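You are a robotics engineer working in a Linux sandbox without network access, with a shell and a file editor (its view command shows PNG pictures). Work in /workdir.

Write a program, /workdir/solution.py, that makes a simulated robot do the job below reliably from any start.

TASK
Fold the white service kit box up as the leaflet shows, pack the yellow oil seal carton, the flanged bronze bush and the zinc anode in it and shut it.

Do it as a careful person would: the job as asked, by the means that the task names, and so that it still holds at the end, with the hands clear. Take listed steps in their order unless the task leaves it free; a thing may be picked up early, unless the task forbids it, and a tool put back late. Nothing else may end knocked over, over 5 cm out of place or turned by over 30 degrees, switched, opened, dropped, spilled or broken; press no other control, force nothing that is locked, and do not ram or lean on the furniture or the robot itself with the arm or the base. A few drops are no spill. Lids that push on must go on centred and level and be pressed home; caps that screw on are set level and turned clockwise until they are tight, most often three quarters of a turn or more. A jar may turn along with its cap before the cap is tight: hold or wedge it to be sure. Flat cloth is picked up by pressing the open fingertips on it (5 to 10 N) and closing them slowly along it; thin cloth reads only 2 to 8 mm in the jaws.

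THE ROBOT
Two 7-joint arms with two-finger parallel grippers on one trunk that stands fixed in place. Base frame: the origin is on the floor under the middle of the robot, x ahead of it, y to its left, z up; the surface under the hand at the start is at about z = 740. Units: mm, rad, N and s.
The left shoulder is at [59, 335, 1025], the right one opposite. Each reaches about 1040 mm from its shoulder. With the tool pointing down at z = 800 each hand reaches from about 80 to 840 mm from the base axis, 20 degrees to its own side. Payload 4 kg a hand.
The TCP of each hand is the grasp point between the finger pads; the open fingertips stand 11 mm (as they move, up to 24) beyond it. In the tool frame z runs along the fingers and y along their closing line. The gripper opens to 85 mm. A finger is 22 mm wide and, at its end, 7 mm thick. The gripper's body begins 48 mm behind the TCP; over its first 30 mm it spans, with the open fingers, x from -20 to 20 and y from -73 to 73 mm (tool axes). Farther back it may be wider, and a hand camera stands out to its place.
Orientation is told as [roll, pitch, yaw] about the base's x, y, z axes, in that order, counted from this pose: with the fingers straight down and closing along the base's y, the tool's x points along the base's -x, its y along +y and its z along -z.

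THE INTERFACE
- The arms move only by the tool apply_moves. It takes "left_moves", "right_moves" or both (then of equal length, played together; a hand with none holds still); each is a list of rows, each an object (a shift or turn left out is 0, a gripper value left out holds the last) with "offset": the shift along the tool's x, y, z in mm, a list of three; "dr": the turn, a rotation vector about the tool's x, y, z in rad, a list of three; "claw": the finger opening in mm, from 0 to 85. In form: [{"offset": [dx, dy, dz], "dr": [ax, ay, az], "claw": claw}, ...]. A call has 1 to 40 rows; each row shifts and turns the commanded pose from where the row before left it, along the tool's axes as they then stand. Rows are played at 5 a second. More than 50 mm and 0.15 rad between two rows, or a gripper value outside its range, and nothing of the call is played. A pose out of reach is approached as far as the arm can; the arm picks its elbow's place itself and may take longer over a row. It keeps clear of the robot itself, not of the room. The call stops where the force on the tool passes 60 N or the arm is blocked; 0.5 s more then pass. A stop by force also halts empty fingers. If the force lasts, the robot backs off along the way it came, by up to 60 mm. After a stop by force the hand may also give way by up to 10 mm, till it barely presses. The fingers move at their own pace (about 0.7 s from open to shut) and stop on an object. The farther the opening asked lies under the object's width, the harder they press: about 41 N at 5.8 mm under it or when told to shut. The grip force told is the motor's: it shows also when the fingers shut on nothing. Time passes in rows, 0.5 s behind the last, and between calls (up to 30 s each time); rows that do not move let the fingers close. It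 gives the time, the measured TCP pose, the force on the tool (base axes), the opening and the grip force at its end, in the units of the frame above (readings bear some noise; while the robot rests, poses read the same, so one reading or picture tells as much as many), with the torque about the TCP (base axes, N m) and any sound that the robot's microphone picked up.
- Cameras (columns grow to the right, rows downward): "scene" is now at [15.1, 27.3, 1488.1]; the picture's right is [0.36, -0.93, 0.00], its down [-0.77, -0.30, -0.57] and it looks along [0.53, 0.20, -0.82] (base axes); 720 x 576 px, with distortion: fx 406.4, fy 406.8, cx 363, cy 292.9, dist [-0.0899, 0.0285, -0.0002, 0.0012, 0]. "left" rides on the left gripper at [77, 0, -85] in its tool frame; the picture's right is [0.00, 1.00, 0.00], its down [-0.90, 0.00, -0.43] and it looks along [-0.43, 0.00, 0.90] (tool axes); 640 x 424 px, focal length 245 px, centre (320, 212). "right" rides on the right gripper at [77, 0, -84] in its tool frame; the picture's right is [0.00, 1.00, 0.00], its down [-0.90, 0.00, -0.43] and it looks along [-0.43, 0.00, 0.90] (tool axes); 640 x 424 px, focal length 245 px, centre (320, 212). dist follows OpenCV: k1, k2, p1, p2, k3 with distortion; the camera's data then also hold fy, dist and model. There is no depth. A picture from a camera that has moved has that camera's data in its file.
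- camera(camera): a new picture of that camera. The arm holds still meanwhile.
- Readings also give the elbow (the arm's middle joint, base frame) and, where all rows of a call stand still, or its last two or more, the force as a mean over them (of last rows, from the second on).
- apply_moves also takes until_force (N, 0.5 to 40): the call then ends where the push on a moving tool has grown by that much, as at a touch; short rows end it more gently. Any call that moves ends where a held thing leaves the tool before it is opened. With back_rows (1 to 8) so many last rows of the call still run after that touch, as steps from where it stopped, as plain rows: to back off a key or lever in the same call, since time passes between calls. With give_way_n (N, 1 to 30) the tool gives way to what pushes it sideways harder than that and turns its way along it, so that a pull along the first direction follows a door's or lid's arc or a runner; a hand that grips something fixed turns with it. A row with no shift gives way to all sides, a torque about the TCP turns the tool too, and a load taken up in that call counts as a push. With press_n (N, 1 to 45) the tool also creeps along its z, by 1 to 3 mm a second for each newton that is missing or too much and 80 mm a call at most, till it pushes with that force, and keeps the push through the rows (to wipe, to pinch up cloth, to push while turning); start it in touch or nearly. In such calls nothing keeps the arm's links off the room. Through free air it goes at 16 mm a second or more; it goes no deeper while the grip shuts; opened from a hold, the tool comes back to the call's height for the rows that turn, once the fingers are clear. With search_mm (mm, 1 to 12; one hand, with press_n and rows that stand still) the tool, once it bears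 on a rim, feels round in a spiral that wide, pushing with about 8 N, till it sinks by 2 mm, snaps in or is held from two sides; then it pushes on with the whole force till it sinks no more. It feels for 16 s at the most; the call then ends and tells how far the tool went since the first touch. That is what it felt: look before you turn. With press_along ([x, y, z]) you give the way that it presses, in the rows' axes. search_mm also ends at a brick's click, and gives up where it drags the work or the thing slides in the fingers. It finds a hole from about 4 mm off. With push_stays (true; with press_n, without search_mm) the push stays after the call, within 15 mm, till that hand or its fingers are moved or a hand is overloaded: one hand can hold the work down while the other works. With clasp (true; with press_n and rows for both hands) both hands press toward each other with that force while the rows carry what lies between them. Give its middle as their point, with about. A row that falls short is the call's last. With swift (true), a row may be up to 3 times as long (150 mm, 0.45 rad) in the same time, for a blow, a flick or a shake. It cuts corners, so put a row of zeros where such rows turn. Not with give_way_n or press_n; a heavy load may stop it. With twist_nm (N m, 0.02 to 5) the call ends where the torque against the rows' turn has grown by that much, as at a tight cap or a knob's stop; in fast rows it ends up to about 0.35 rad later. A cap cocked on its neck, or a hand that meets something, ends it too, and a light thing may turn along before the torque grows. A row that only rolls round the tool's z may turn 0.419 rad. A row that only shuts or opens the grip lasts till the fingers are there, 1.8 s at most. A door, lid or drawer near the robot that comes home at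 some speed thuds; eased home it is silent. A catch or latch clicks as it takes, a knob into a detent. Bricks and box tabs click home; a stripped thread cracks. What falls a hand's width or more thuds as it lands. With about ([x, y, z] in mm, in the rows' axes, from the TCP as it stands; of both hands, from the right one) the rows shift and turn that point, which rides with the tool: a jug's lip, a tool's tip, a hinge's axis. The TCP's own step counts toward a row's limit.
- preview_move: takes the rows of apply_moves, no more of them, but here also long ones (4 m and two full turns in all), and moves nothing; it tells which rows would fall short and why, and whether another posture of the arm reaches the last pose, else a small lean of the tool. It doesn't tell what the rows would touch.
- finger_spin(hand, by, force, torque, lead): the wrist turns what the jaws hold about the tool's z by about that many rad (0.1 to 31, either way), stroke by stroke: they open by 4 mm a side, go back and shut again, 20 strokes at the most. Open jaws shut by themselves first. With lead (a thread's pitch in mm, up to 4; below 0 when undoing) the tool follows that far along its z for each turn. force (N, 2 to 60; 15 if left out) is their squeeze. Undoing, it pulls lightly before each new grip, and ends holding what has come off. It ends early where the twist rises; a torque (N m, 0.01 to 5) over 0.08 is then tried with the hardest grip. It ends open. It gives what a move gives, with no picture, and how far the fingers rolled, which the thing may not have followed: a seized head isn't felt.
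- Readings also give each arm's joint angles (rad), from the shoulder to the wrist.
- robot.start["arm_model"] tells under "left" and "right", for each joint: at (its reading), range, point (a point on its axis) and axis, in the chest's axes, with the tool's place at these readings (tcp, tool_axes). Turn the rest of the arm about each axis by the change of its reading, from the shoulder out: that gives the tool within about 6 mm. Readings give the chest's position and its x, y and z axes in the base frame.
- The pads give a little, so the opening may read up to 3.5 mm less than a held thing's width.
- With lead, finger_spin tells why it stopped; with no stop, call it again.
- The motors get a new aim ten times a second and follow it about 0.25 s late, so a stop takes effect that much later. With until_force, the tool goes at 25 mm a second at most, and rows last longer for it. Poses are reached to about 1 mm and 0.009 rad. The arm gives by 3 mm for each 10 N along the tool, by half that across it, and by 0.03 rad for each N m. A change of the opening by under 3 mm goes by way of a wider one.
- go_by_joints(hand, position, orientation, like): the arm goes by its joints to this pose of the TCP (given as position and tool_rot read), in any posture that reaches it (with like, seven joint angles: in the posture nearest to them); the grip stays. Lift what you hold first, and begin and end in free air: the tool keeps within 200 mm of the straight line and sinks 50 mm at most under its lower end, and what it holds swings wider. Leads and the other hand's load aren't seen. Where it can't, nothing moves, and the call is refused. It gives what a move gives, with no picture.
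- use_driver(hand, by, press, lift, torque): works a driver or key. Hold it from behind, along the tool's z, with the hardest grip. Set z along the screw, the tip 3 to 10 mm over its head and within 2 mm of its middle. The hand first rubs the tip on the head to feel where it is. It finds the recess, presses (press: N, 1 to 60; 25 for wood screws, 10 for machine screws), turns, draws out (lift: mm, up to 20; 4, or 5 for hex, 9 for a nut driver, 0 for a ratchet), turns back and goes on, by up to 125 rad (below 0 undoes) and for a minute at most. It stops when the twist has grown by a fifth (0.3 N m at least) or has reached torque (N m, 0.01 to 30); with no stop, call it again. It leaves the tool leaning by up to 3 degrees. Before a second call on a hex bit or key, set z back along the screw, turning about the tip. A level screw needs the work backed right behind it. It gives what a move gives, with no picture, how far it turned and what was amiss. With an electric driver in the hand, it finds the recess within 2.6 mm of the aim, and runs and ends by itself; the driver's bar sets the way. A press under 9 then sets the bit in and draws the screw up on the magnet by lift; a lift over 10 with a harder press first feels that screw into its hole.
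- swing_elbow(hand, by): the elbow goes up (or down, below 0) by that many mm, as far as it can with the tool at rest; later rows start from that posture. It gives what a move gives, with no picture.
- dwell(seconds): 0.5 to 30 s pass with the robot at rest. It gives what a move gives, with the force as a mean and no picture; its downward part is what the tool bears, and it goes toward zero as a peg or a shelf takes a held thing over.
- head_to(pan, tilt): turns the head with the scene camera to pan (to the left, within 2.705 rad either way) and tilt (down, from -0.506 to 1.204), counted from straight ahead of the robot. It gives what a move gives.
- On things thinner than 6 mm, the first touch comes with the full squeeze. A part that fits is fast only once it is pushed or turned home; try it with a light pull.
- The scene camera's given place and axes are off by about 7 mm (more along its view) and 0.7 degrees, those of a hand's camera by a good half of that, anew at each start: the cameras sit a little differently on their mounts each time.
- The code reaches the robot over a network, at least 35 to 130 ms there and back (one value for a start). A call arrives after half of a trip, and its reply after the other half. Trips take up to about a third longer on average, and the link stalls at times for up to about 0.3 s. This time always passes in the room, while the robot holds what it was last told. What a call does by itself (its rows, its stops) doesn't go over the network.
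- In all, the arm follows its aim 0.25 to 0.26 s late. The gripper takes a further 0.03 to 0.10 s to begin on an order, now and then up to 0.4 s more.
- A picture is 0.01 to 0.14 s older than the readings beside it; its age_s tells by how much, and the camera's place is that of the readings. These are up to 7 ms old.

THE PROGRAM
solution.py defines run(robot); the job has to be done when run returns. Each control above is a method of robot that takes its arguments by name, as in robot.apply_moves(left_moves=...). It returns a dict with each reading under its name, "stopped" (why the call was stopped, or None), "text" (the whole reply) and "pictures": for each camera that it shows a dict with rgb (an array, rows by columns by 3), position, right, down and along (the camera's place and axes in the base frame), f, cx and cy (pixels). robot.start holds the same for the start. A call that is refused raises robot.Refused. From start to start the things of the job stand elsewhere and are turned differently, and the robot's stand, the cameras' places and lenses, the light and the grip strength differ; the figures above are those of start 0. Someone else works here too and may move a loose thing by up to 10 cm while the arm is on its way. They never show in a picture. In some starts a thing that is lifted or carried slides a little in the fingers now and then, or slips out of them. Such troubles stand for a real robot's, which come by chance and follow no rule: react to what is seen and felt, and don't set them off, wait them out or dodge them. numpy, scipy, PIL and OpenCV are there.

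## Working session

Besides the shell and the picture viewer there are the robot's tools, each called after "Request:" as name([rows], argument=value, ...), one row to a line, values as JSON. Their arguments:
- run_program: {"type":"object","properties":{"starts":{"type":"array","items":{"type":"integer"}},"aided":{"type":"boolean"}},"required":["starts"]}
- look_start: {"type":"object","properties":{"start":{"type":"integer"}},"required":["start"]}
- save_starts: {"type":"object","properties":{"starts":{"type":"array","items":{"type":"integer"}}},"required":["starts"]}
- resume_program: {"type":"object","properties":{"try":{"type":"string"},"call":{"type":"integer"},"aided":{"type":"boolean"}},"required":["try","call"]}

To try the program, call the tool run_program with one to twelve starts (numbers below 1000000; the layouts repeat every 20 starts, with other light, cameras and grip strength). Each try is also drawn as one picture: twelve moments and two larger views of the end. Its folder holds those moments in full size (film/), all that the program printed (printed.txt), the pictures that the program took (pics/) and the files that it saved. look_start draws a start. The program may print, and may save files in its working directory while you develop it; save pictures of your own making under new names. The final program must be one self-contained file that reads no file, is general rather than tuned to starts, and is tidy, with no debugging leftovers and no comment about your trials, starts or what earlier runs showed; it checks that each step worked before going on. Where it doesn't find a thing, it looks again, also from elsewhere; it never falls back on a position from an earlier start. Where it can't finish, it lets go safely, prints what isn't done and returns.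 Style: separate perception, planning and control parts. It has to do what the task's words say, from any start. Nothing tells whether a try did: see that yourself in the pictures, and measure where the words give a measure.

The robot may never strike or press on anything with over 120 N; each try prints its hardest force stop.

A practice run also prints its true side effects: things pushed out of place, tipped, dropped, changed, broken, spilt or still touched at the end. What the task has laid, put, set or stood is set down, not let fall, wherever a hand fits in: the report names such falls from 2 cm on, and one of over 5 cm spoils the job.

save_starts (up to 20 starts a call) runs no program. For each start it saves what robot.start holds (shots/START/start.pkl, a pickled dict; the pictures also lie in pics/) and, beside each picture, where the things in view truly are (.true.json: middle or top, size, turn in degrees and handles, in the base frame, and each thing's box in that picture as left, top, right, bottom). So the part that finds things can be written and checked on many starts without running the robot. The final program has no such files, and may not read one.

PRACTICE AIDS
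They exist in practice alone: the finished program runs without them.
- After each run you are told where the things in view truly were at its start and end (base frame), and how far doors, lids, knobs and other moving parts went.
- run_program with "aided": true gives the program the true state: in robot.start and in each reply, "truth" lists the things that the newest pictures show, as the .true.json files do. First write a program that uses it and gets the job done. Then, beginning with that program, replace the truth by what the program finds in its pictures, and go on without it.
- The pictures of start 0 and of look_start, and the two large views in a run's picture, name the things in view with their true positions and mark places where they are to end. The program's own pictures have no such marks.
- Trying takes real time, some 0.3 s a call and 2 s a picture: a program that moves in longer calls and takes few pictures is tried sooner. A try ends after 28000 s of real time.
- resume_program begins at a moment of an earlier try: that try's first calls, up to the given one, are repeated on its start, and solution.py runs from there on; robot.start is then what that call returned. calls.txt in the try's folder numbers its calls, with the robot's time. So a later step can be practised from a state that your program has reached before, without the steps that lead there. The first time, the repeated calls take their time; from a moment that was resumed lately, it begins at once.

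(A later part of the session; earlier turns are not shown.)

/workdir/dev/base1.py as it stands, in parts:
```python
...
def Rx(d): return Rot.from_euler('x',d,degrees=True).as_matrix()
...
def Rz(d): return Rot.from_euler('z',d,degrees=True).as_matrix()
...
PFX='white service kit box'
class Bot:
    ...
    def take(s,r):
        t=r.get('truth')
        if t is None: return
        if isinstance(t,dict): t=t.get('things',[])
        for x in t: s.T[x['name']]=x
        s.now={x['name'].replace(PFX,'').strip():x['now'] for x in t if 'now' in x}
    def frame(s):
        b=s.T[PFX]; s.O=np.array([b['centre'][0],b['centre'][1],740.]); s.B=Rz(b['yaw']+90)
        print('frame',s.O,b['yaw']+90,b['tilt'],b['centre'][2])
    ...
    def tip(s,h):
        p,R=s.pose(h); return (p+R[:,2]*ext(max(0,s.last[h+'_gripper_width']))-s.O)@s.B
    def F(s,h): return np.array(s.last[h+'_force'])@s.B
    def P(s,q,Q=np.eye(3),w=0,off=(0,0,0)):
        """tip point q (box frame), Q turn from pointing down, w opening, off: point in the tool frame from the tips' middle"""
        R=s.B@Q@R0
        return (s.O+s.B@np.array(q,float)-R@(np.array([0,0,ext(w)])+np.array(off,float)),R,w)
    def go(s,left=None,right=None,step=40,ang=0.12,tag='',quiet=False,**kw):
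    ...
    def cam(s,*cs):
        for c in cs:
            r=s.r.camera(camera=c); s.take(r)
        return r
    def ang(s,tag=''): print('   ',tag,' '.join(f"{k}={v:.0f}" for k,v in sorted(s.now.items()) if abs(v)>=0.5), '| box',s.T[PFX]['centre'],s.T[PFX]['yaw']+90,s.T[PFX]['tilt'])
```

Request:
run_program(starts=[8], aided=true)

```text
start 8: the program ran to its end; ended at 73 s after 31 calls; force stops 0; side effects: kit box is still touched; picture: runs/006_start8/film.png
truly, at the start (base frame, mm): white service kit box middle [449.0, 151.0, 741.0], turned -91.0 degrees; yellow oil seal carton middle [484.0, -127.0, 753.0], turned -95.0 degrees; white service kit box inside top [450.0, 151.0, 743.0], turned -91.0 degrees; flanged bronze bush middle [402.0, -119.0, 755.0], turned -95.0 degrees; zinc anode middle [323.0, -112.0, 753.0], turned -95.0 degrees; orange towel middle [630.0, -391.0, 761.0]; white service kit box back wall middle [534.0, 149.0, 741.0], turned to -0.0 degrees (shut 90.0, open 0.0); white service kit box lid middle [615.0, 147.0, 741.0], turned to -0.0 degrees (shut 90.0, open 0.0); white service kit box left back ear middle [537.0, 271.0, 741.0], turned to 0.0 degrees (shut 90.0, open 0.0); white service kit box left side middle [452.0, 274.0, 741.0], turned to 0.0 degrees (shut 90.0, open 0.0); white service kit box left lid wing middle [620.0, 259.0, 741.0], turned to 0.0 degrees (shut 90.0, open 0.0); white service kit box right back ear middle [531.0, 26.0, 741.0], turned to 0.0 degrees (shut 90.0, open 0.0); white service kit box front wall middle [363.0, 153.0, 741.0], turned to -0.0 degrees (shut 90.0, open 0.0); white service kit box right side middle [446.0, 28.0, 741.0], turned to 0.0 degrees (shut 90.0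, open 0.0); white service kit box right lid wing middle [615.0, 34.0, 741.0], turned to 0.0 degrees (shut 90.0, open 0.0); white service kit box lid flap middle [691.0, 145.0, 741.0], turned to 0.0 degrees (shut 90.0, open 0.0)
truly, at the end (base frame, mm): white service kit box middle [449.0, 152.0, 741.0], turned -91.0 degrees; yellow oil seal carton middle [484.0, -127.0, 753.0], turned -95.0 degrees; white service kit box inside top [451.0, 152.0, 743.0], turned -91.0 degrees; flanged bronze bush middle [402.0, -119.0, 755.0], turned -95.0 degrees; zinc anode middle [323.0, -112.0, 753.0], turned -95.0 degrees; white service kit box right side middle [446.0, 29.0, 742.0], turned to 1.1 degrees (shut 90.0, open 0.0); white service kit box left side middle [452.0, 276.0, 742.0], turned to 0.1 degrees (shut 90.0, open 0.0); white service kit box right back ear middle [531.0, 27.0, 742.0], turned to 0.0 degrees (shut 90.0, open 0.0); white service kit box right front ear middle [358.0, 32.0, 742.0], turned to -0.0 degrees (shut 90.0, open 0.0); white service kit box left back ear middle [537.0, 273.0, 742.0], turned to 0.0 degrees (shut 90.0, open 0.0); white service kit box left front ear middle [364.0, 277.0, 742.0], turned to -0.0 degrees (shut 90.0, open 0.0); white service kit box back wall middle [535.0, 150.0, 741.0], turned to 0.0 degrees (shut 90.0, open 0.0); white service kit box front wall middle [363.0, 154.0, 741.0], turned to 0.0 degrees (shut 90.0, open 0.0); white service kit box wall top middle [338.0, 155.0, 742.0], turned to -0.0 degrees (shut 90.0, open 0.0); blue picking tray middle [402.0, -119.0, 745.0], turned -95.0 degrees; white service kit box inner wall middle [314.0, 156.0, 742.0], turned to -0.0 degrees (shut 90.0, open 0.0)
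truly, parts that move: white service kit box back wall turns from 90 (shut) to 0 (open) degrees: -0 at the start, -0 to -0 on the way, 0 at the end; white service kit box lid turns from 90 (shut) to 0 (open) degrees: -0 at the start, -0 to -0 on the way, -0 at the end; white service kit box left back ear turns from 90 (shut) to 0 (open) degrees: 0 at the start, 0 to 0 on the way, 0 at the end; white service kit box left side turns from 90 (shut) to 0 (open) degrees: 0 at the start, 0 to 0.1 on the way, 0.1 at the end; white service kit box left lid wing turns from 90 (shut) to 0 (open) degrees: 0 at the start, 0 to 0 on the way, 0 at the end; white service kit box right back ear turns from 90 (shut) to 0 (open) degrees: 0 at the start, 0 to 0 on the way, 0 at the end; white service kit box front wall turns from 90 (shut) to 0 (open) degrees: -0 at the start, -0 to -0 on the way, 0 at the end; white service kit box right side turns from 90 (shut) to 0 (open) degrees: 0 at the start, 0 to 1.2 on the way, 1.1 at the end
0.3 -155.3    0.6] err[-0.2 -7.1 -0.4] F[-0.   0.2  0.7] w0.0 ["stopped in row 14 (right hand): the force on the tool changed by as much as was asked; the commanded pose now lies on the row's line, as far along as "]
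r 40.69616979320119
a0 t=12.7 | r tip[   0.1 -154.1    1.8] err[-0.1 -0.9  0.8] F[ 0.6 -1.2  0.3] w0.0 
     right side=1 | box [449.0, 152.0, 742.0] -1.0 0
a4 t=13.7 | r tip[   0.2 -153.2    4.3] err[-0.  -0.1  0.4] F[0.1 0.2 0.1] w0.0 
     right side=1 | box [449.0, 152.0, 741.0] -1.0 0
a8 t=14.7 | r tip[  -0.  -152.5    6.7] err[-0.2  0.3  0. ] F[ 0.1 -0.2  0.1] w0.0 
     right side=1 | box [449.0, 152.0, 741.0] -1.0 0
a14 t=15.9 | r tip[   0.1 -152.2   11.3] err[-0.1 -0.2  0.4] F[ 0.3  0.  -0.3] w0.0 
     right side=1 | box [449.0, 152.0, 741.0] -1.0 0
a20 t=17.1 | r tip[  -0.3 -151.3   16. ] err[-0.5 -0.6  1.1] F[ 0.  -0.4 -1.5] w0.0 
     right side=1 | box [449.0, 152.0, 741.0] -1.0 0
a30 t=18.5 | r tip[  -0.1 -147.6   21.3] err[-0.3  0.1 -0.1] F[0.1 0.6 0.4] w0.0 
     right side=1 | box [449.0, 152.0, 741.0] -1.0 0
a40 t=19.9 | r tip[  -0.2 -144.2   27.8] err[-0.4 -0.6  0.6] F[ 1.1  0.  -0.3] w0.0 
     right side=1 | box [449.0, 152.0, 741.0] -1.0 0
     right side=1 | box [449.0, 152.0, 741.0] -1.0 0
v-135 t=21.6 | r tip[   0.5 -135.3   20.2] err[ 0.3 -0.4  0.2] F[0.2 0.5 0.2] w0.0 
     right side=1 | box [449.0, 152.0, 741.0] -1.0 0
     right side=1 | box [449.0, 152.0, 741.0] -1.0 0
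v-125 t=25.2 | r tip[   0.1 -124.6   20.4] err[-0.1  0.3  0.4] F[-1.1 -0.7  1. ] w0.0 
     right side=1 | box [449.0, 152.0, 741.0] -1.0 0
     right side=1 | box [449.0, 152.0, 741.0] -1.0 0
v-112 t=30.0 | r tip[  -0.3 -113.2   20.7] err[-0.5 -1.3  0.7] F[ 0.  -0.2 -0.6] w0.0 
     right side=1 | box [449.0, 152.0, 741.0] -1.0 0
     right side=1 | box [449.0, 152.0, 741.0] -1.0 0
v-102 t=35.8 | r tip[  -0.2 -102.7   20.7] err[-0.4 -0.8  0.7] F[ 0.1  0.  -0.5] w0.0 
     right side=1 | box [449.0, 152.0, 741.0] -1.0 0
     right side=1 | box [449.0, 152.0, 741.0] -1.0 0
v-95 t=42.4 | r tip[ -0.4 -95.4  19.9] err[-0.6 -0.5 -0.1] F[ 0.4  0.1 -0.4] w0.0 
     right side=1 | box [449.0, 152.0, 741.0] -1.0 0
     right side=1 | box [449.0, 152.0, 741.0] -1.0 0
v-88 t=49.8 | r tip[ -0.7 -87.4  20.6] err[-0.9  0.5  0.6] F[-0.   0.7  0.4] w0.0 
     right side=1 | box [449.0, 152.0, 741.0] -1.0 0
     right side=1 | box [449.0, 152.0, 741.0] -1.0 0
     right side=1 | box [449.0, 152.0, 741.0] -1.0 0
     right side=1 | box [449.0, 152.0, 741.0] -1.0 0
```

```bash
cd /workdir; cat $(ls -d runs/* | tail -1)/printed.txt | head -14
```

```text
frame [449. 151. 740.] -1.0 0 741.0
 t=4.7 | l tip[-0.1 60.3 99.8] err[-0.1  0.4 -0.2] F[ 0.6  0.2 -0.3] w0.0 | r tip[  -0.4 -170.7   97.9] err[-0.3 -0.6 -2.1] F[ 0.6 -0.4 -0.2] w0.0 
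 t=5.5 | l tip[ -0.1  60.5 100. ] err[-0.1  0.5  0. ] F[-0.1 -0.7 -0.6] w0.0 | r tip[  -0.6 -170.9   98.3] err[-0.5 -0.8 -1.7] F[-0.3 -0.2  0. ] w0.0 
near t=6.7 | l tip[-0.3 60.3 14.1] err[-0.3  0.4 -0.9] F[-0.6  0.8  0.4] w0.0 | r tip[   1.6 -166.5   14.8] err[ 1.7 -1.5 -0.2] F[0.6 0.4 0.7] w0.0 
hold t=8.3 | l tip[ 0.3 60.   2.9] err[0.2 0.  4.9] F[-2.6  0.7 11.2] w0.0 | r tip[  -0.4 -164.9    0.4] err[-0.3  0.2 -0.6] F[0.4 0.3 0.4] w0.0 
edge t=11.9 | r tip[  -0.3 -155.3    0.6] err[-0.2 -7.1 -0.4] F[-0.   0.2  0.7] w0.0 ["stopped in row 14 (right hand): the force on the tool changed by as much as was asked; the commanded pose now lies on the row's line, as far along as "]
r 40.69616979320119
a0 t=12.7 | r tip[   0.1 -154.1    1.8] err[-0.1 -0.9  0.8] F[ 0.6 -1.2  0.3] w0.0 
     right side=1 | box [449.0, 152.0, 742.0] -1.0 0
a4 t=13.7 | r tip[   0.2 -153.2    4.3] err[-0.  -0.1  0.4] F[0.1 0.2 0.1] w0.0 
     right side=1 | box [449.0, 152.0, 741.0] -1.0 0
a8 t=14.7 | r tip[  -0.  -152.5    6.7] err[-0.2  0.3  0. ] F[ 0.1 -0.2  0.1] w0.0 
     right side=1 | box [449.0, 152.0, 741.0] -1.0 0
a14 t=15.9 | r tip[   0.1 -152.2   11.3] err[-0.1 -0.2  0.4] F[ 0.3  0.  -0.3] w0.0 
```

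```bash
cd /workdir; cat dev/base1.py > solution.py; cat >> solution.py <<'E'
def run(robot):
    b=Bot(robot); P=b.P
    b.frame()
    L=Rx(-10); Q=Rz(-90)
    for k in range(2): b.go(left=P([0,60,100],L),right=P([0,-170,100],Q),ang=0.08,quiet=True)
    b.go(left=P([0,60,15],L),right=P([0,-165,15],Q),tag='near',quiet=True)
    b.go(left=P([0,60,-8],L),right=P([0,-160,1],Q),step=4,tag='hold')
    b.cam('scene')
    for v in (-157,-156,-155,-154,-153,-152): b.go(right=P([0,v,1],Q)); print('      L',b.tip('left'),b.F('left'),b.last['right_wrist_torque'])
    for v,z in ((-152,2),(-151.5,3),(-151,4),(-151,6),(-150,9),(-149,12),(-146,18),(-140,22)): b.go(right=P([0,v,z],Q)); b.ang()
    b.cam('scene','right'); b.ang()
E
```

```text
(no output)
```

Request:
run_program(starts=[8], aided=true)

```text
start 8: the program ran to its end; ended at 20 s after 21 calls; force stops 0; side effects: kit box is still touched; picture: runs/007_start8/film.png
truly, at the start (base frame, mm): white service kit box middle [449.0, 151.0, 741.0], turned -91.0 degrees; yellow oil seal carton middle [484.0, -127.0, 753.0], turned -95.0 degrees; white service kit box inside top [450.0, 151.0, 743.0], turned -91.0 degrees; flanged bronze bush middle [402.0, -119.0, 755.0], turned -95.0 degrees; zinc anode middle [323.0, -112.0, 753.0], turned -95.0 degrees; orange towel middle [630.0, -391.0, 761.0]; white service kit box back wall middle [534.0, 149.0, 741.0], turned to -0.0 degrees (shut 90.0, open 0.0); white service kit box lid middle [615.0, 147.0, 741.0], turned to -0.0 degrees (shut 90.0, open 0.0); white service kit box left back ear middle [537.0, 271.0, 741.0], turned to 0.0 degrees (shut 90.0, open 0.0); white service kit box left side middle [452.0, 274.0, 741.0], turned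 to 0.0 degrees (shut 90.0, open 0.0); white service kit box left lid wing middle [620.0, 259.0, 741.0], turned to 0.0 degrees (shut 90.0, open 0.0); white service kit box right back ear middle [531.0, 26.0, 741.0], turned to 0.0 degrees (shut 90.0, open 0.0); white service kit box front wall middle [363.0, 153.0, 741.0], turned to -0.0 degrees (shut 90.0, open 0.0); white service kit box right side middle [446.0, 28.0, 741.0], turned to 0.0 degrees (shut 90.0, open 0.0); white service kit box right lid wing middle [615.0, 34.0, 741.0], turned to 0.0 degrees (shut 90.0, open 0.0); white service kit box lid flap middle [691.0, 145.0, 741.0], turned to 0.0 degrees (shut 90.0, open 0.0)
truly, at the end (base frame, mm): white service kit box middle [449.0, 151.0, 741.0], turned -91.0 degrees; yellow oil seal carton middle [484.0, -127.0, 753.0], turned -95.0 degrees; white service kit box inside top [451.0, 151.0, 743.0], turned -91.0 degrees; flanged bronze bush middle [402.0, -119.0, 755.0], turned -95.0 degrees; zinc anode middle [323.0, -112.0, 753.0], turned -95.0 degrees; white service kit box right side middle [446.0, 28.0, 742.0], turned to 0.0 degrees (shut 90.0, open 0.0); white service kit box left side middle [452.0, 274.0, 741.0], turned to 0.1 degrees (shut 90.0, open 0.0); white service kit box right back ear middle [531.0, 26.0, 742.0], turned to 0.1 degrees (shut 90.0, open 0.0); white service kit box right front ear middle [358.0, 30.0, 742.0], turned to 0.0 degrees (shut 90.0, open 0.0); white service kit box left back ear middle [537.0, 272.0, 742.0], turned to 0.1 degrees (shut 90.0, open 0.0); white service kit box left front ear middle [364.0, 276.0, 742.0], turned to 0.0 degrees (shut 90.0, open 0.0); white service kit box back wall middle [535.0,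 149.0, 741.0], turned to 0.1 degrees (shut 90.0, open 0.0); white service kit box front wall middle [363.0, 153.0, 742.0], turned to 0.0 degrees (shut 90.0, open 0.0); white service kit box wall top middle [338.0, 154.0, 742.0], turned to -0.0 degrees (shut 90.0, open 0.0); blue picking tray middle [402.0, -119.0, 745.0], turned -95.0 degrees; white service kit box inner wall middle [314.0, 154.0, 742.0], turned to -0.0 degrees (shut 90.0, open 0.0)
truly, parts that move: white service kit box back wall turns from 90 (shut) to 0 (open) degrees: -0 at the start, -0 to 0.1 on the way, 0.1 at the end; white service kit box lid turns from 90 (shut) to 0 (open) degrees: -0 at the start, -0 to -0 on the way, -0 at the end; white service kit box left back ear turns from 90 (shut) to 0 (open) degrees: 0 at the start, 0 to 0.1 on the way, 0.1 at the end; white service kit box left side turns from 90 (shut) to 0 (open) degrees: 0 at the start, 0 to 0.1 on the way, 0.1 at the end; white service kit box left lid wing turns from 90 (shut) to 0 (open) degrees: 0 at the start, 0 to 0 on the way, 0 at the end; white service kit box right back ear turns from 90 (shut) to 0 (open) degrees: 0 at the start, 0 to 0.1 on the way, 0.1 at the end; white service kit box front wall turns from 90 (shut) to 0 (open) degrees: -0 at the start, -0 to -0 on the way, 0 at the end; white service kit box right side turns from 90 (shut) to 0 (open) degrees: 0 at the start, 0 to 11 on the way, 0 at the end
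frame [449. 151. 740.] -1.0 0 741.0
hold t=8.5 | l tip[ 1.  60.3  2.2] err[ 0.9  0.2 10.3] F[-6.1  2.  24.3] w0.0 | r tip[  -0.4 -160.2    0.2] err[-0.4 -0.1 -0.8] F[-0.2 -0.4 -0.7] w0.0 
 t=9.4 | r tip[  -0.4 -157.4    0.5] err[-0.5 -0.3 -0.5] F[-0.1 -0.3 -0.8] w0.0 
      L [ 1.  60.3  2.1] [-5.5  1.8 24.9] [-0.01, 0.0, -0.01]
 t=10.4 | r tip[  -0.4 -156.6    1.1] err[-0.5 -0.5  0.1] F[ 0.7 -0.1  0.4] w0.0 
      L [ 1.1 60.3  2.1] [-5.8  1.8 23.5] [0.04, 0.03, 0.04]
 t=11.2 | r tip[  -0.  -155.7    1.2] err[-0.1 -0.6  0.2] F[ 0.2 -1.3  0.3] w0.0 
      L [ 1.1 60.3  2.1] [-5.1  1.6 24. ] [0.02, 0.02, 0.02]
 t=12.0 | r tip[  -0.  -155.6    1.2] err[-0.1 -1.5  0.2] F[ 0.2 -2.1  0.7] w0.0 
      L [ 1.1 60.2  2.1] [-5.   1.6 23.4] [-0.01, 0.04, -0.01]
 t=12.8 | r tip[   0.  -155.5    1.2] err[ 0.  -2.4  0.2] F[-1.5 -3.8  0.8] w0.0 
      L [ 1.1 60.3  2.1] [-5.9  1.9 23.1] [-0.06, 0.04, 0.03]
 t=13.6 | r tip[   0.  -155.5    1.2] err[ 0.  -3.3  0.2] F[-0.3 -5.5  1. ] w0.0 
      L [ 1.2 60.3  2.1] [-5.4  2.2 23.5] [-0.08, 0.03, 0.0]
 t=14.4 | r tip[   0.  -155.5    1.5] err[ 0.  -3.3 -0.5] F[ 0.8 -5.3 -0.1] w0.0 
      | box [449.0, 151.0, 741.0] -1.0 0
 t=15.2 | r tip[  -0.2 -155.7    2. ] err[-0.2 -4.  -1. ] F[ 0.5 -7.5 -0.1] w0.0 
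     right side=1 | box [449.0, 151.0, 741.0] -1.0 0
 t=16.0 | r tip[  -0.2 -155.7    2. ] err[-0.2 -4.5 -2. ] F[ 0.6 -5.9  0. ] w0.0 
     right side=1 | box [449.0, 151.0, 741.0] -1.0 0
 t=16.8 | r tip[  -0.2 -155.2    4.4] err[-0.2 -4.  -1.6] F[ 0.2 -6.2 -0.6] w0.0 
     right side=4 | box [449.0, 151.0, 741.0] -1.0 0
 t=17.6 | r tip[  -0.2 -154.9    6.8] err[-0.1 -4.6 -2.2] F[ 0.3 -7.9 -1.9] w0.0 
     right side=7 | box [449.0, 151.0, 741.0] -1.0 0
 t=18.4 | r tip[  -0.2 -154.6    9.3] err[-0.1 -5.3 -2.7] F[ 0.3 -6.9 -1.1] w0.0 
     right side=11 | box [449.0, 151.0, 741.0] -1.0 0
 t=19.4 | r tip[   0.1 -146.6   17.9] err[ 0.1 -0.6 -0.1] F[ 0.  -0.4 -0.2] w0.0 
      | box [449.0, 151.0, 741.0] -1.0 0
 t=20.2 | r tip[   0.8 -140.3   21.7] err[ 0.7 -0.3 -0.3] F[0.4 1.  0.1] w0.0 
      | box [449.0, 151.0, 741.0] -1.0 0
      | box [449.0, 151.0, 741.0] -1.0 0
```

```bash
cd /workdir; cat $(ls -d runs/* | tail -1)/printed.txt | head -8
```

```text
frame [449. 151. 740.] -1.0 0 741.0
hold t=8.5 | l tip[ 1.  60.3  2.2] err[ 0.9  0.2 10.3] F[-6.1  2.  24.3] w0.0 | r tip[  -0.4 -160.2    0.2] err[-0.4 -0.1 -0.8] F[-0.2 -0.4 -0.7] w0.0 
 t=9.4 | r tip[  -0.4 -157.4    0.5] err[-0.5 -0.3 -0.5] F[-0.1 -0.3 -0.8] w0.0 
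      L [ 1.  60.3  2.1] [-5.5  1.8 24.9] [-0.01, 0.0, -0.01]
 t=10.4 | r tip[  -0.4 -156.6    1.1] err[-0.5 -0.5  0.1] F[ 0.7 -0.1  0.4] w0.0 
      L [ 1.1 60.3  2.1] [-5.8  1.8 23.5] [0.04, 0.03, 0.04]
 t=11.2 | r tip[  -0.  -155.7    1.2] err[-0.1 -0.6  0.2] F[ 0.2 -1.3  0.3] w0.0 
      L [ 1.1 60.3  2.1] [-5.1  1.6 24. ] [0.02, 0.02, 0.02]
```

```bash
cd /workdir; cat dev/base1.py > solution.py; cat >> solution.py <<'E'
def run(robot):
    b=Bot(robot); P=b.P
    b.frame()
    L=Rx(-10); Q=Rz(-90)
    for k in range(2): b.go(left=P([0,60,100],L),right=P([0,-170,100],Q),ang=0.08,quiet=True)
    b.go(left=P([0,60,15],L),right=P([0,-165,15],Q),tag='near',quiet=True)
    b.go(left=P([0,60,-10],L),right=P([0,-160,-1],Q),step=4,tag='hold')
    b.cam('scene')
    def arc(a,pre):
        t=np.radians(a); r=43.1-pre
        return P([0,-101.6-11-r*np.cos(t)-1.3*np.sin(t),1.3-1.3*np.cos(t)+r*np.sin(t)-0.5],Q)
    def rep(tag):
        a=b.now['right side']; t=np.radians(a); F=b.F('right')
        print(tag,'ang',a,'tip',b.tip('right'),'F',F,'N %.1f T %.1f'%(-F[1]*np.cos(t)+F[2]*np.sin(t),-F[2]*np.cos(t)-F[1]*np.sin(t)),'L',b.F('left'),b.T[PFX]['centre'],b.T[PFX]['tilt'])
    for a in (0,3,6,9,12,16,20,25,30,36,42,50,60):
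        w=arc(a,8); b.go(right=[w]*5,step=2,quiet=True); rep(a)
    b.cam('scene','right'); b.ang()
E
```

```text
(no output)
```

Request:
run_program(starts=[8], aided=true)

```text
start 8: the program ran to its end; ended at 33 s after 20 calls; force stops 0; side effects: kit box is still touched; kit box right side is still touched; picture: runs/008_start8/film.png
truly, at the start (base frame, mm): white service kit box middle [449.0, 151.0, 741.0], turned -91.0 degrees; yellow oil seal carton middle [484.0, -127.0, 753.0], turned -95.0 degrees; white service kit box inside top [450.0, 151.0, 743.0], turned -91.0 degrees; flanged bronze bush middle [402.0, -119.0, 755.0], turned -95.0 degrees; zinc anode middle [323.0, -112.0, 753.0], turned -95.0 degrees; orange towel middle [630.0, -391.0, 761.0]; white service kit box back wall middle [534.0, 149.0, 741.0], turned to -0.0 degrees (shut 90.0, open 0.0); white service kit box lid middle [615.0, 147.0, 741.0], turned to -0.0 degrees (shut 90.0, open 0.0); white service kit box left back ear middle [537.0, 271.0, 741.0], turned to 0.0 degrees (shut 90.0, open 0.0); white service kit box left side middle [452.0, 274.0, 741.0], turned to 0.0 degrees (shut 90.0, open 0.0); white service kit box left lid wing middle [620.0, 259.0, 741.0], turned to 0.0 degrees (shut 90.0, open 0.0); white service kit box right back ear middle [531.0, 26.0, 741.0], turned to 0.0 degrees (shut 90.0, open 0.0); white service kit box front wall middle [363.0, 153.0, 741.0], turned to -0.0 degrees (shut 90.0, open 0.0); white service kit box right side middle [446.0, 28.0, 741.0], turned to 0.0 degrees (shut 90.0, open 0.0); white service kit box right lid wing middle [615.0, 34.0, 741.0], turned to 0.0 degrees (shut 90.0, open 0.0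); white service kit box lid flap middle [691.0, 145.0, 741.0], turned to 0.0 degrees (shut 90.0, open 0.0)
truly, at the end (base frame, mm): white service kit box middle [450.0, 152.0, 741.0], turned -91.0 degrees; yellow oil seal carton middle [484.0, -127.0, 753.0], turned -95.0 degrees; white service kit box inside top [451.0, 152.0, 743.0], turned -91.0 degrees; flanged bronze bush middle [402.0, -119.0, 755.0], turned -95.0 degrees; zinc anode middle [323.0, -112.0, 753.0], turned -95.0 degrees; white service kit box right side middle [447.0, 36.0, 758.0], turned to 48.7 degrees (shut 90.0, open 0.0); white service kit box left side middle [453.0, 275.0, 741.0], turned to 0.1 degrees (shut 90.0, open 0.0); white service kit box right back ear middle [532.0, 34.0, 758.0], turned to 0.0 degrees (shut 90.0, open 0.0); white service kit box right front ear middle [359.0, 39.0, 758.0], turned to -0.0 degrees (shut 90.0, open 0.0); white service kit box left back ear middle [538.0, 273.0, 741.0], turned to 0.1 degrees (shut 90.0, open 0.0); white service kit box left front ear middle [365.0, 277.0, 742.0], turned to 0.0 degrees (shut 90.0, open 0.0); white service kit box back wall middle [535.0, 150.0, 741.0], turned to 0.1 degrees (shut 90.0, open 0.0); white service kit box front wall middle [364.0, 154.0, 742.0], turned to 0.0 degrees (shut 90.0, open 0.0); white service kit box wall top middle [339.0, 155.0, 742.0], turned to -0.0 degrees (shut 90.0, open 0.0); blue picking tray middle [402.0, -119.0, 745.0], turned -95.0 degrees; white service kit box inner wall middle [315.0, 155.0, 742.0], turned to -0.0 degrees (shut 90.0, open 0.0)
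truly, parts that move: white service kit box back wall turns from 90 (shut) to 0 (open) degrees: -0 at the start, -0 to 0.1 on the way, 0.1 at the end; white service kit box lid turns from 90 (shut) to 0 (open) degrees: -0 at the start, -0 to -0 on the way, -0 at the end; white service kit box left back ear turns from 90 (shut) to 0 (open) degrees: 0 at the start, 0 to 0.1 on the way, 0.1 at the end; white service kit box left side turns from 90 (shut) to 0 (open) degrees: 0 at the start, 0 to 0.1 on the way, 0.1 at the end; white service kit box left lid wing turns from 90 (shut) to 0 (open) degrees: 0 at the start, 0 to 0 on the way, 0 at the end; white service kit box right back ear turns from 90 (shut) to 0 (open) degrees: 0 at the start, 0 to 0.1 on the way, 0 at the end; white service kit box front wall turns from 90 (shut) to 0 (open) degrees: -0 at the start, -0 to -0 on the way, 0 at the end; white service kit box right side turns from 90 (shut) to 0 (open) degrees: 0 at the start, 0 to 48.7 on the way, 48.7 at the end
frame [449. 151. 740.] -1.0 0 741.0
hold t=8.8 | l tip[ 0.9 60.1  2.4] err[ 0.8  0.  12.5] F[-7.   1.6 28. ] w0.0 | r tip[  -0.7 -160.2   -0.5] err[-0.7 -0.1  0.5] F[ 0.  -0.4  1.9] w0.0 
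0 ang -0.0 tip [  -0.6 -155.5   -0.1] F [ -1.5 -10.7   6. ] N 10.7 T -6.0 L [-6.7  1.9 27.3] [449.0, 151.0, 741.0] 0
3 ang 0.0 tip [  -0.5 -155.5   -0.1] F [ -0.8 -10.2   2.4] N 10.2 T -2.4 L [-6.   2.6 28.2] [449.0, 151.0, 741.0] 0
6 ang 1.1 tip [  -0.2 -155.4    0.7] F [-0.  -8.9 -0.7] N 8.9 T 0.9 L [-6.1  2.6 28.6] [449.0, 151.0, 741.0] 0
9 ang 3.0 tip [  -0.5 -155.     2. ] F [ -0.  -10.1  -0.5] N 10.1 T 1.0 L [-6.4  2.6 28.9] [449.0, 151.0, 741.0] 0
12 ang 5.3 tip [   0.  -154.9    3.8] F [ 0.4 -9.5 -2. ] N 9.3 T 2.9 L [-5.9  3.1 27.4] [449.0, 151.0, 741.0] 0
16 ang 8.8 tip [  -0.  -154.5    6.4] F [ -0.  -10.3  -1.2] N 10.0 T 2.8 L [-7.4  3.3 28.6] [449.0, 151.0, 741.0] 0
20 ang 12.2 tip [   0.2 -153.9    8.9] F [ 0.5 -9.4 -1.7] N 8.8 T 3.6 L [-5.2  2.9 28. ] [449.0, 151.0, 741.0] 0
25 ang 14.7 tip [  -0.  -153.5   10.8] F [  0.3 -10.9  -2. ] N 10.0 T 4.7 L [-5.2  3.6 26.7] [449.0, 151.0, 741.0] 0
30 ang 19.3 tip [   0.1 -152.4   14.2] F [  0.6 -10.5  -0.1] N 9.9 T 3.6 L [-5.4  2.7 26.8] [449.0, 152.0, 741.0] 0
36 ang 24.7 tip [   0.1 -150.9   18. ] F [  0.1 -11.8   1.3] N 11.3 T 3.7 L [-5.8  3.1 27.4] [449.0, 152.0, 741.0] 0
42 ang 30.3 tip [   0.1 -149.1   21.8] F [  0.  -12.5   3.5] N 12.6 T 3.3 L [-5.   4.  27.6] [450.0, 152.0, 741.0] 0
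50 ang 38.1 tip [   0.3 -145.6   26.7] F [  0.9 -13.7   5.7] N 14.3 T 4.0 L [-5.3  4.4 28.4] [450.0, 152.0, 741.0] 0
60 ang 48.6 tip [   0.6 -140.4   32.3] F [ -1.2 -12.6   9.2] N 15.2 T 3.4 L [-4.4  4.  28.2] [450.0, 152.0, 741.0] 0
     right side=49 | box [450.0, 152.0, 741.0] -1.0 0
```

```bash
cd /workdir; tail -3 runs/008*/calls.txt; cat dev/base1.py > solution.py; cat >> solution.py <<'E'
def run(robot):
    b=Bot(robot); P=b.P
    b.cam('scene')
    b.O=np.array([450,152,740.]); b.B=Rz(-1)
    L=Rx(-10); Q=Rz(-90)
    b.go(right=[P([0,-150,42],Q),P([0,-165,42],Q)],step=5); b.ang()
    b.go(right=P([0,-165,12],Q),step=6); b.ang()
    b.cam('scene')
    for vv,z in ((-125,12),(-118,18),(-113,25),(-103,25),(-93,25),(-83,22),(-78,15)):
        b.go(right=[P([0,-135,z],Q),P([0,vv,z],Q)],step=5,tag=f'v{vv}'); b.ang()
        b.go(right=P([0,-140,z],Q),step=8,quiet=True); b.ang()
    b.cam('scene','right'); b.ang()
    b.last=robot.dwell(seconds=20); b.take(b.last); b.ang()
E
```

```text
18 33.2 s apply_moves
19 33.3 s camera
20 33.4 s camera
```

Request:
resume_program(try="runs/008_start8", call=18, aided=true)

```text
start 8: the program ran to its end; ended at 87 s after 21 calls; force stops 1, the hardest at 60 N; side effects: kit box is still touched; picture: runs/009_start8/film.png
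truly, at the start (base frame, mm): white service kit box middle [449.0, 151.0, 741.0], turned -91.0 degrees; yellow oil seal carton middle [484.0, -127.0, 753.0], turned -95.0 degrees; white service kit box inside top [450.0, 151.0, 743.0], turned -91.0 degrees; flanged bronze bush middle [402.0, -119.0, 755.0], turned -95.0 degrees; zinc anode middle [323.0, -112.0, 753.0], turned -95.0 degrees; orange towel middle [630.0, -391.0, 761.0]; white service kit box back wall middle [534.0, 149.0, 741.0], turned to -0.0 degrees (shut 90.0, open 0.0); white service kit box lid middle [615.0, 147.0, 741.0], turned to -0.0 degrees (shut 90.0, open 0.0); white service kit box left back ear middle [537.0, 271.0, 741.0], turned to 0.0 degrees (shut 90.0, open 0.0); white service kit box left side middle [452.0, 274.0, 741.0], turned to 0.0 degrees (shut 90.0, open 0.0); white service kit box left lid wing middle [620.0, 259.0, 741.0], turned to 0.0 degrees (shut 90.0, open 0.0); white service kit box right back ear middle [531.0, 26.0, 741.0], turned to 0.0 degrees (shut 90.0, open 0.0); white service kit box front wall middle [363.0, 153.0, 741.0], turned to -0.0 degrees (shut 90.0, open 0.0); white service kit box right side middle [446.0, 28.0, 741.0], turned to 0.0 degrees (shut 90.0, open 0.0); white service kit box right lid wing middle [615.0, 34.0, 741.0], turned to 0.0 degrees (shut 90.0, open 0.0); white service kit box lid flap middle [691.0, 145.0, 741.0], turned to 0.0 degrees (shut 90.0, open 0.0)
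truly, at the end (base frame, mm): white service kit box middle [455.0, 196.0, 741.0], turned -93.0 degrees; yellow oil seal carton middle [484.0, -127.0, 753.0], turned -95.0 degrees; white service kit box inside top [457.0, 196.0, 743.0], turned -93.0 degrees; flanged bronze bush middle [402.0, -119.0, 755.0], turned -95.0 degrees; zinc anode middle [323.0, -112.0, 753.0], turned -95.0 degrees; white service kit box right side middle [450.0, 74.0, 748.0], turned to 17.0 degrees (shut 90.0, open 0.0); white service kit box front wall middle [369.0, 200.0, 742.0], turned to 0.0 degrees (shut 90.0, open 0.0); white service kit box back wall middle [541.0, 193.0, 741.0], turned to 0.0 degrees (shut 90.0, open 0.0); white service kit box left side middle [461.0, 320.0, 742.0], turned to 0.4 degrees (shut 90.0, open 0.0); white service kit box right back ear middle [535.0, 71.0, 748.0], turned to 0.0 degrees (shut 90.0, open 0.0); white service kit box right front ear middle [362.0, 78.0, 748.0], turned to -0.0 degrees (shut 90.0, open 0.0); white service kit box wall top middle [344.0, 201.0, 742.0], turned to -0.0 degrees (shut 90.0, open 0.0); white service kit box left front ear middle [373.0, 323.0, 742.0], turned to 0.3 degrees (shut 90.0, open 0.0); white service kit box left back ear middle [546.0, 315.0, 742.0], turned to 0.6 degrees (shut 90.0, open 0.0); white service kit box inner wall middle [320.0, 203.0, 742.0], turned to -0.0 degrees (shut 90.0, open 0.0); blue picking tray middle [402.0, -119.0, 745.0], turned -95.0 degrees
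truly, parts that move: white service kit box back wall turns from 90 (shut) to 0 (open) degrees: -0 at the start, -0 to 0.1 on the way, 0 at the end; white service kit box lid turns from 90 (shut) to 0 (open) degrees: -0 at the start, -0 to -0 on the way, -0 at the end; white service kit box left back ear turns from 90 (shut) to 0 (open) degrees: 0 at the start, 0 to 0.7 on the way, 0.6 at the end; white service kit box left side turns from 90 (shut) to 0 (open) degrees: 0 at the start, 0 to 0.4 on the way, 0.4 at the end; white service kit box left lid wing turns from 90 (shut) to 0 (open) degrees: 0 at the start, 0 to 0 on the way, 0 at the end; white service kit box right back ear turns from 90 (shut) to 0 (open) degrees: 0 at the start, 0 to 0.1 on the way, 0 at the end; white service kit box front wall turns from 90 (shut) to 0 (open) degrees: -0 at the start, -0 to 0.1 on the way, 0 at the end; white service kit box right side turns from 90 (shut) to 0 (open) degrees: 0 at the start, 0 to 49.9 on the way, 17 at the end
 t=34.9 | r tip[  -0.5 -156.6   39.4] err[-0.6  8.  -2.6] F[-0.1 -0.1  1. ] w0.0 
   resync right
     right side=22 | box [449.0, 152.0, 741.0] -1.0 0
 t=36.5 | r tip[  -1.9 -166.    11. ] err[-1.9 -1.1 -1. ] F[0.9 0.6 0.3] w0.0 
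     right side=22 | box [449.0, 152.0, 741.0] -1.0 0
v-125 t=38.9 | r tip[   2.3 -145.5   11.3] err[  2.3 -19.8  -0.7] F[ 1.4  0.1 -0.2] w0.0 ['stops so far: 1, the hardest at 60 N', 'stopped in row 8 (left hand): the force on the tool passed its limit at 60 N (the readings are from after the stop); the commanded pose is now the mea']
     left back ear=1 right side=23 | box [452.0, 165.0, 741.0] -1.0 0
     left back ear=1 right side=23 | box [452.0, 165.0, 741.0] -1.0 0
v-118 t=41.9 | r tip[   0.4 -118.9   17.9] err[ 0.4 -0.9 -0.1] F[0.6 0.7 0.9] w0.0 ['stops so far: 1, the hardest at 60 N']
     left back ear=1 right side=21 | box [453.0, 179.0, 741.0] -2.0 0
     left back ear=1 right side=21 | box [453.0, 179.0, 741.0] -2.0 0
v-113 t=45.1 | r tip[   0.8 -114.3   25.5] err[ 0.8 -1.2  0.5] F[-0.2 -0.3 -0.1] w0.0 ['stops so far: 1, the hardest at 60 N']
     left back ear=1 right side=21 | box [453.0, 179.0, 741.0] -2.0 0
     left back ear=1 right side=21 | box [453.0, 179.0, 741.0] -2.0 0
v-103 t=48.7 | r tip[   0.6 -103.8   25.6] err[ 0.5 -0.7  0.6] F[ 0.  -0.5  0.1] w0.0 ['stops so far: 1, the hardest at 60 N']
     left back ear=1 right side=21 | box [453.0, 179.0, 741.0] -2.0 0
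     left back ear=1 right side=21 | box [453.0, 179.0, 741.0] -2.0 0
v-93 t=52.9 | r tip[  0.4 -93.9  25.2] err[ 0.3 -0.8  0.2] F[-0.6  0.7  0.2] w0.0 ['stops so far: 1, the hardest at 60 N']
     left back ear=1 right side=21 | box [453.0, 179.0, 741.0] -2.0 0
     left back ear=1 right side=21 | box [453.0, 179.0, 741.0] -2.0 0
v-83 t=57.9 | r tip[  1.1 -82.5  22.5] err[1.  0.5 0.5] F[ 0.1 -0.8  0.6] w0.0 ['stops so far: 1, the hardest at 60 N']
     left back ear=1 right side=21 | box [453.0, 179.0, 741.0] -2.0 0
     left back ear=1 right side=21 | box [453.0, 179.0, 741.0] -2.0 0
v-78 t=63.5 | r tip[  1.3 -76.8  15.3] err[1.2 1.2 0.3] F[-0.4  0.2  0.1] w0.0 ['stops so far: 1, the hardest at 60 N']
     left back ear=1 right side=17 | box [455.0, 196.0, 741.0] -3.0 0
     left back ear=1 right side=17 | box [455.0, 196.0, 741.0] -3.0 0
     left back ear=1 right side=17 | box [455.0, 196.0, 741.0] -3.0 0
     left back ear=1 right side=17 | box [455.0, 196.0, 741.0] -3.0 0
```

```bash
cd /workdir; cat dev/base1.py > solution.py; cat >> solution.py <<'E'
def run(robot):
    b=Bot(robot); P=b.P
    b.frame()
    L=Rx(-10); Q=Rz(-90)
    for k in range(2): b.go(left=P([0,60,100],L),right=P([0,-170,100],Q),ang=0.08,quiet=True)
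    b.go(left=P([0,60,15],L),right=P([0,-165,15],Q),tag='near',quiet=True)
    b.go(left=P([0,60,-10],L),right=P([0,-160,-1],Q),step=4,tag='hold')
    b.cam('scene')
    def arc(a,N=10,T=3.6):
        t=np.radians(a); r=43.1; T=T*min(1,a/12)
        e=np.array([-np.cos(t),np.sin(t)]); n=np.array([np.sin(t),np.cos(t)])
        f=-N*e+T*n
        p=np.array([-101.6-11,1.3])+r*e-1.3*n+f/np.array([1.4,2.3])
        return P([0,p[0],p[1]-(0.8 if a==0 else 0)],Q)
    b.go(right=[arc(0)]*2,step=3)
    b.go(right=[arc(a) for a in range(0,70,3)],step=5); b.ang()
    b.go(right=[P([0,-135,48],Q),P([0,-160,48],Q),P([0,-160,15],Q)],step=8); b.ang()
    def push(a,d=12):
        t=np.radians(a); r=43.1
        e=np.array([-np.cos(t),np.sin(t)]); n=np.array([np.sin(t),np.cos(t)])
        if a<=90: p=np.array([-101.6-11,1.3])+r*e-1.3*n+[0,-d]
        else: p=np.array([-101.6-11,1.3])+(r-d)*e-1.3*n
        p=p+3.6*n/np.array([1.4,2.3])
        return P([0,p[0],p[1]],Q)
    a0=35
    for a1 in (90,105,120,135,150,165):
        b.go(right=[push(a) for a in range(a0,a1+1,5)],step=5,tag=f'to {a1}'); b.ang()
        a0=a1-45
        b.go(right=[push(a) for a in range(a1,a0-1,-5)],step=5,quiet=True); b.ang('released')
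    b.cam('scene','right'); b.ang()
    for i in range(2): b.last=robot.dwell(seconds=30); b.take(b.last); b.ang()
E
```

```text
(no output)
```

Request:
run_program(starts=[8], aided=true)

```text
start 8: the program ran to its end; ended at 116 s after 24 calls; force stops 0; side effects: kit box is still touched; kit box right side is still touched; picture: runs/010_start8/film.png
truly, at the start (base frame, mm): white service kit box middle [449.0, 151.0, 741.0], turned -91.0 degrees; yellow oil seal carton middle [484.0, -127.0, 753.0], turned -95.0 degrees; white service kit box inside top [450.0, 151.0, 743.0], turned -91.0 degrees; flanged bronze bush middle [402.0, -119.0, 755.0], turned -95.0 degrees; zinc anode middle [323.0, -112.0, 753.0], turned -95.0 degrees; orange towel middle [630.0, -391.0, 761.0]; white service kit box back wall middle [534.0, 149.0, 741.0], turned to -0.0 degrees (shut 90.0, open 0.0); white service kit box lid middle [615.0, 147.0, 741.0], turned to -0.0 degrees (shut 90.0, open 0.0); white service kit box left back ear middle [537.0, 271.0, 741.0], turned to 0.0 degrees (shut 90.0, open 0.0); white service kit box left side middle [452.0, 274.0, 741.0], turned to 0.0 degrees (shut 90.0, open 0.0); white service kit box left lid wing middle [620.0, 259.0, 741.0], turned to 0.0 degrees (shut 90.0, open 0.0); white service kit box right back ear middle [531.0, 26.0, 741.0], turned to 0.0 degrees (shut 90.0, open 0.0); white service kit box front wall middle [363.0, 153.0, 741.0], turned to -0.0 degrees (shut 90.0, open 0.0); white service kit box right side middle [446.0, 28.0, 741.0], turned to 0.0 degrees (shut 90.0, open 0.0); white service kit box right lid wing middle [615.0, 34.0, 741.0], turned to 0.0 degrees (shut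 90.0, open 0.0); white service kit box lid flap middle [691.0, 145.0, 741.0], turned to 0.0 degrees (shut 90.0, open 0.0)
truly, at the end (base frame, mm): white service kit box middle [450.0, 151.0, 741.0], turned -92.0 degrees; yellow oil seal carton middle [484.0, -127.0, 753.0], turned -95.0 degrees; white service kit box inside top [452.0, 151.0, 743.0], turned -92.0 degrees; flanged bronze bush middle [402.0, -119.0, 755.0], turned -95.0 degrees; zinc anode middle [323.0, -112.0, 753.0], turned -95.0 degrees; white service kit box right side middle [447.0, 61.0, 759.0], turned to 124.4 degrees (shut 90.0, open 0.0); white service kit box left side middle [453.0, 274.0, 742.0], turned to 0.2 degrees (shut 90.0, open 0.0); white service kit box right back ear middle [531.0, 52.0, 764.0], turned to -21.3 degrees (shut 90.0, open 0.0); white service kit box right front ear middle [361.0, 55.0, 765.0], turned to -21.3 degrees (shut 90.0, open 0.0); white service kit box left back ear middle [538.0, 271.0, 742.0], turned to 0.1 degrees (shut 90.0, open 0.0); white service kit box left front ear middle [365.0, 276.0, 742.0], turned to 0.0 degrees (shut 90.0, open 0.0); white service kit box back wall middle [536.0, 148.0, 741.0], turned to 0.1 degrees (shut 90.0, open 0.0); white service kit box front wall middle [364.0, 153.0, 742.0], turned to 0.0 degrees (shut 90.0, open 0.0); white service kit box wall top middle [339.0, 154.0, 742.0], turned to -0.0 degrees (shut 90.0, open 0.0); white service kit box inner wall middle [315.0, 154.0, 742.0], turned to -0.0 degrees (shut 90.0, open 0.0); white service kit box left lid wing middle [622.0, 259.0, 742.0], turned to 0.0 degrees (shut 90.0, open 0.0)
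truly, parts that move: white service kit box back wall turns from 90 (shut) to 0 (open) degrees: -0 at the start, -0 to 0.1 on the way, 0.1 at the end; white service kit box lid turns from 90 (shut) to 0 (open) degrees: -0 at the start, -0 to -0 on the way, -0 at the end; white service kit box left back ear turns from 90 (shut) to 0 (open) degrees: 0 at the start, 0 to 0.1 on the way, 0.1 at the end; white service kit box left side turns from 90 (shut) to 0 (open) degrees: 0 at the start, 0 to 0.2 on the way, 0.2 at the end; white service kit box left lid wing turns from 90 (shut) to 0 (open) degrees: 0 at the start, 0 to 0 on the way, 0 at the end; white service kit box right back ear turns from 90 (shut) to 0 (open) degrees: 0 at the start, -32.5 to 0.1 on the way, -21.3 at the end; white service kit box front wall turns from 90 (shut) to 0 (open) degrees: -0 at the start, -0 to -0 on the way, 0 at the end; white service kit box right side turns from 90 (shut) to 0 (open) degrees: 0 at the start, 0 to 148.6 on the way, 124.4 at the end
frame [449. 151. 740.] -1.0 0 741.0
hold t=8.7 | l tip[ 1.1 60.8  2.4] err[ 1.   0.6 12.5] F[-7.   3.2 27.9] w0.0 | r tip[  -0.2 -160.3   -0.5] err[-0.2 -0.2  0.5] F[ 0.5 -0.6  2. ] w0.0 
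 t=10.4 | r tip[  -0.5 -155.6   -0.3] err[-0.5 -6.7  0.5] F[ -1.9 -11.1   6.3] w0.0 
 t=15.8 | r tip[   0.1 -127.8   40.8] err[ 0.  -3.4  3.2] F[-1.8 -7.7  9.6] w0.0 
     right side=70 | box [449.0, 151.0, 741.0] -1.0 0
 t=18.6 | r tip[  -0.3 -161.1   15. ] err[-0.4 -1.  -0. ] F[-0.1 -0.1 -0.3] w0.0 
     right side=32 | box [449.0, 151.0, 741.0] -1.0 0
to 90 t=22.1 | r tip[  -0.3 -113.4   32.1] err[-0.4 -2.  -0.3] F[ 0.7 -3.   1.8] w0.0 
     right side=91 | box [449.0, 151.0, 741.0] -1.0 0
    released right side=46 | box [449.0, 151.0, 741.0] -1.0 0
to 105 t=27.9 | r tip[  -0.6 -105.3   31.4] err[-0.7 -1.9  0.1] F[ 0.6 -2.8  0.3] w0.0 
     right side=106 | box [449.0, 151.0, 741.0] -1.0 0
    released right side=64 | box [449.0, 151.0, 741.0] -1.0 0
to 120 t=33.7 | r tip[ -0.9 -97.2  28.5] err[-0.9 -1.1  0.4] F[ 1.4 -4.2  1.4] w0.0 
     right side=122 | box [449.0, 151.0, 741.0] -1.0 0
    released right side=76 | box [449.0, 151.0, 741.0] -1.0 0
to 135 t=39.5 | r tip[ -0.5 -91.1  24.2] err[-0.5 -1.3  1.1] F[-0.5 -3.8  3.9] w0.0 
     right back ear=-1 right front ear=-1 right side=135 | box [449.0, 151.0, 741.0] -1.0 0
    released right back ear=-1 right front ear=-1 right side=94 | box [449.0, 151.0, 741.0] -1.0 0
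to 150 t=45.5 | r tip[ -0.3 -88.4  20.7] err[-0.4 -3.2  4.1] F[ -2.7 -10.1  11.5] w0.0 
     right back ear=-15 right front ear=-16 right side=143 | box [449.0, 151.0, 741.0] -1.0 0
    released right back ear=-6 right front ear=-6 right side=108 | box [449.0, 151.0, 741.0] -1.0 0
to 165 t=51.3 | r tip[  0.3 -86.3  18.6] err[ 0.2 -4.   9.5] F[ -2.7 -10.8  17.5] w0.0 
     right back ear=-32 right front ear=-32 right side=148 | box [449.0, 151.0, 741.0] -1.0 0
    released right back ear=-21 right front ear=-21 right side=124 | box [449.0, 151.0, 741.0] -1.0 0
     right back ear=-21 right front ear=-21 right side=124 | box [449.0, 151.0, 741.0] -1.0 0
     right back ear=-21 right front ear=-21 right side=124 | box [450.0, 151.0, 741.0] -1.0 0
     right back ear=-21 right front ear=-21 right side=124 | box [450.0, 151.0, 741.0] -2.0 0
```

```bash
cd /workdir; python3 - <<'E'
s=open('solution.py').read()
s=s[:s.index("    a0=35\n")]
s+='''    a0=35
    for a1,dw in ((90,0),(90,0),(90,20),(105,0),(120,0),(132,0),(132,0),(132,20),(145,0)):
        b.go(right=[push(a) for a in range(a0,a1+1,5)]+[push(a1)],step=5,quiet=True); b.ang(f'to {a1} {dw} {b.F("right")}')
        if dw: b.last=robot.dwell(seconds=dw); b.take(b.last); print(b.F('right'))
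        b.go(right=[push(a) for a in range(a1,a0-1,-10)]+[push(a0)],step=9,quiet=True); b.ang('released')
    for i in range(2): b.last=robot.dwell(seconds=30); b.take(b.last); b.ang()
'''
open('solution.py','w').write(s)
E
```

```text
(no output)
```

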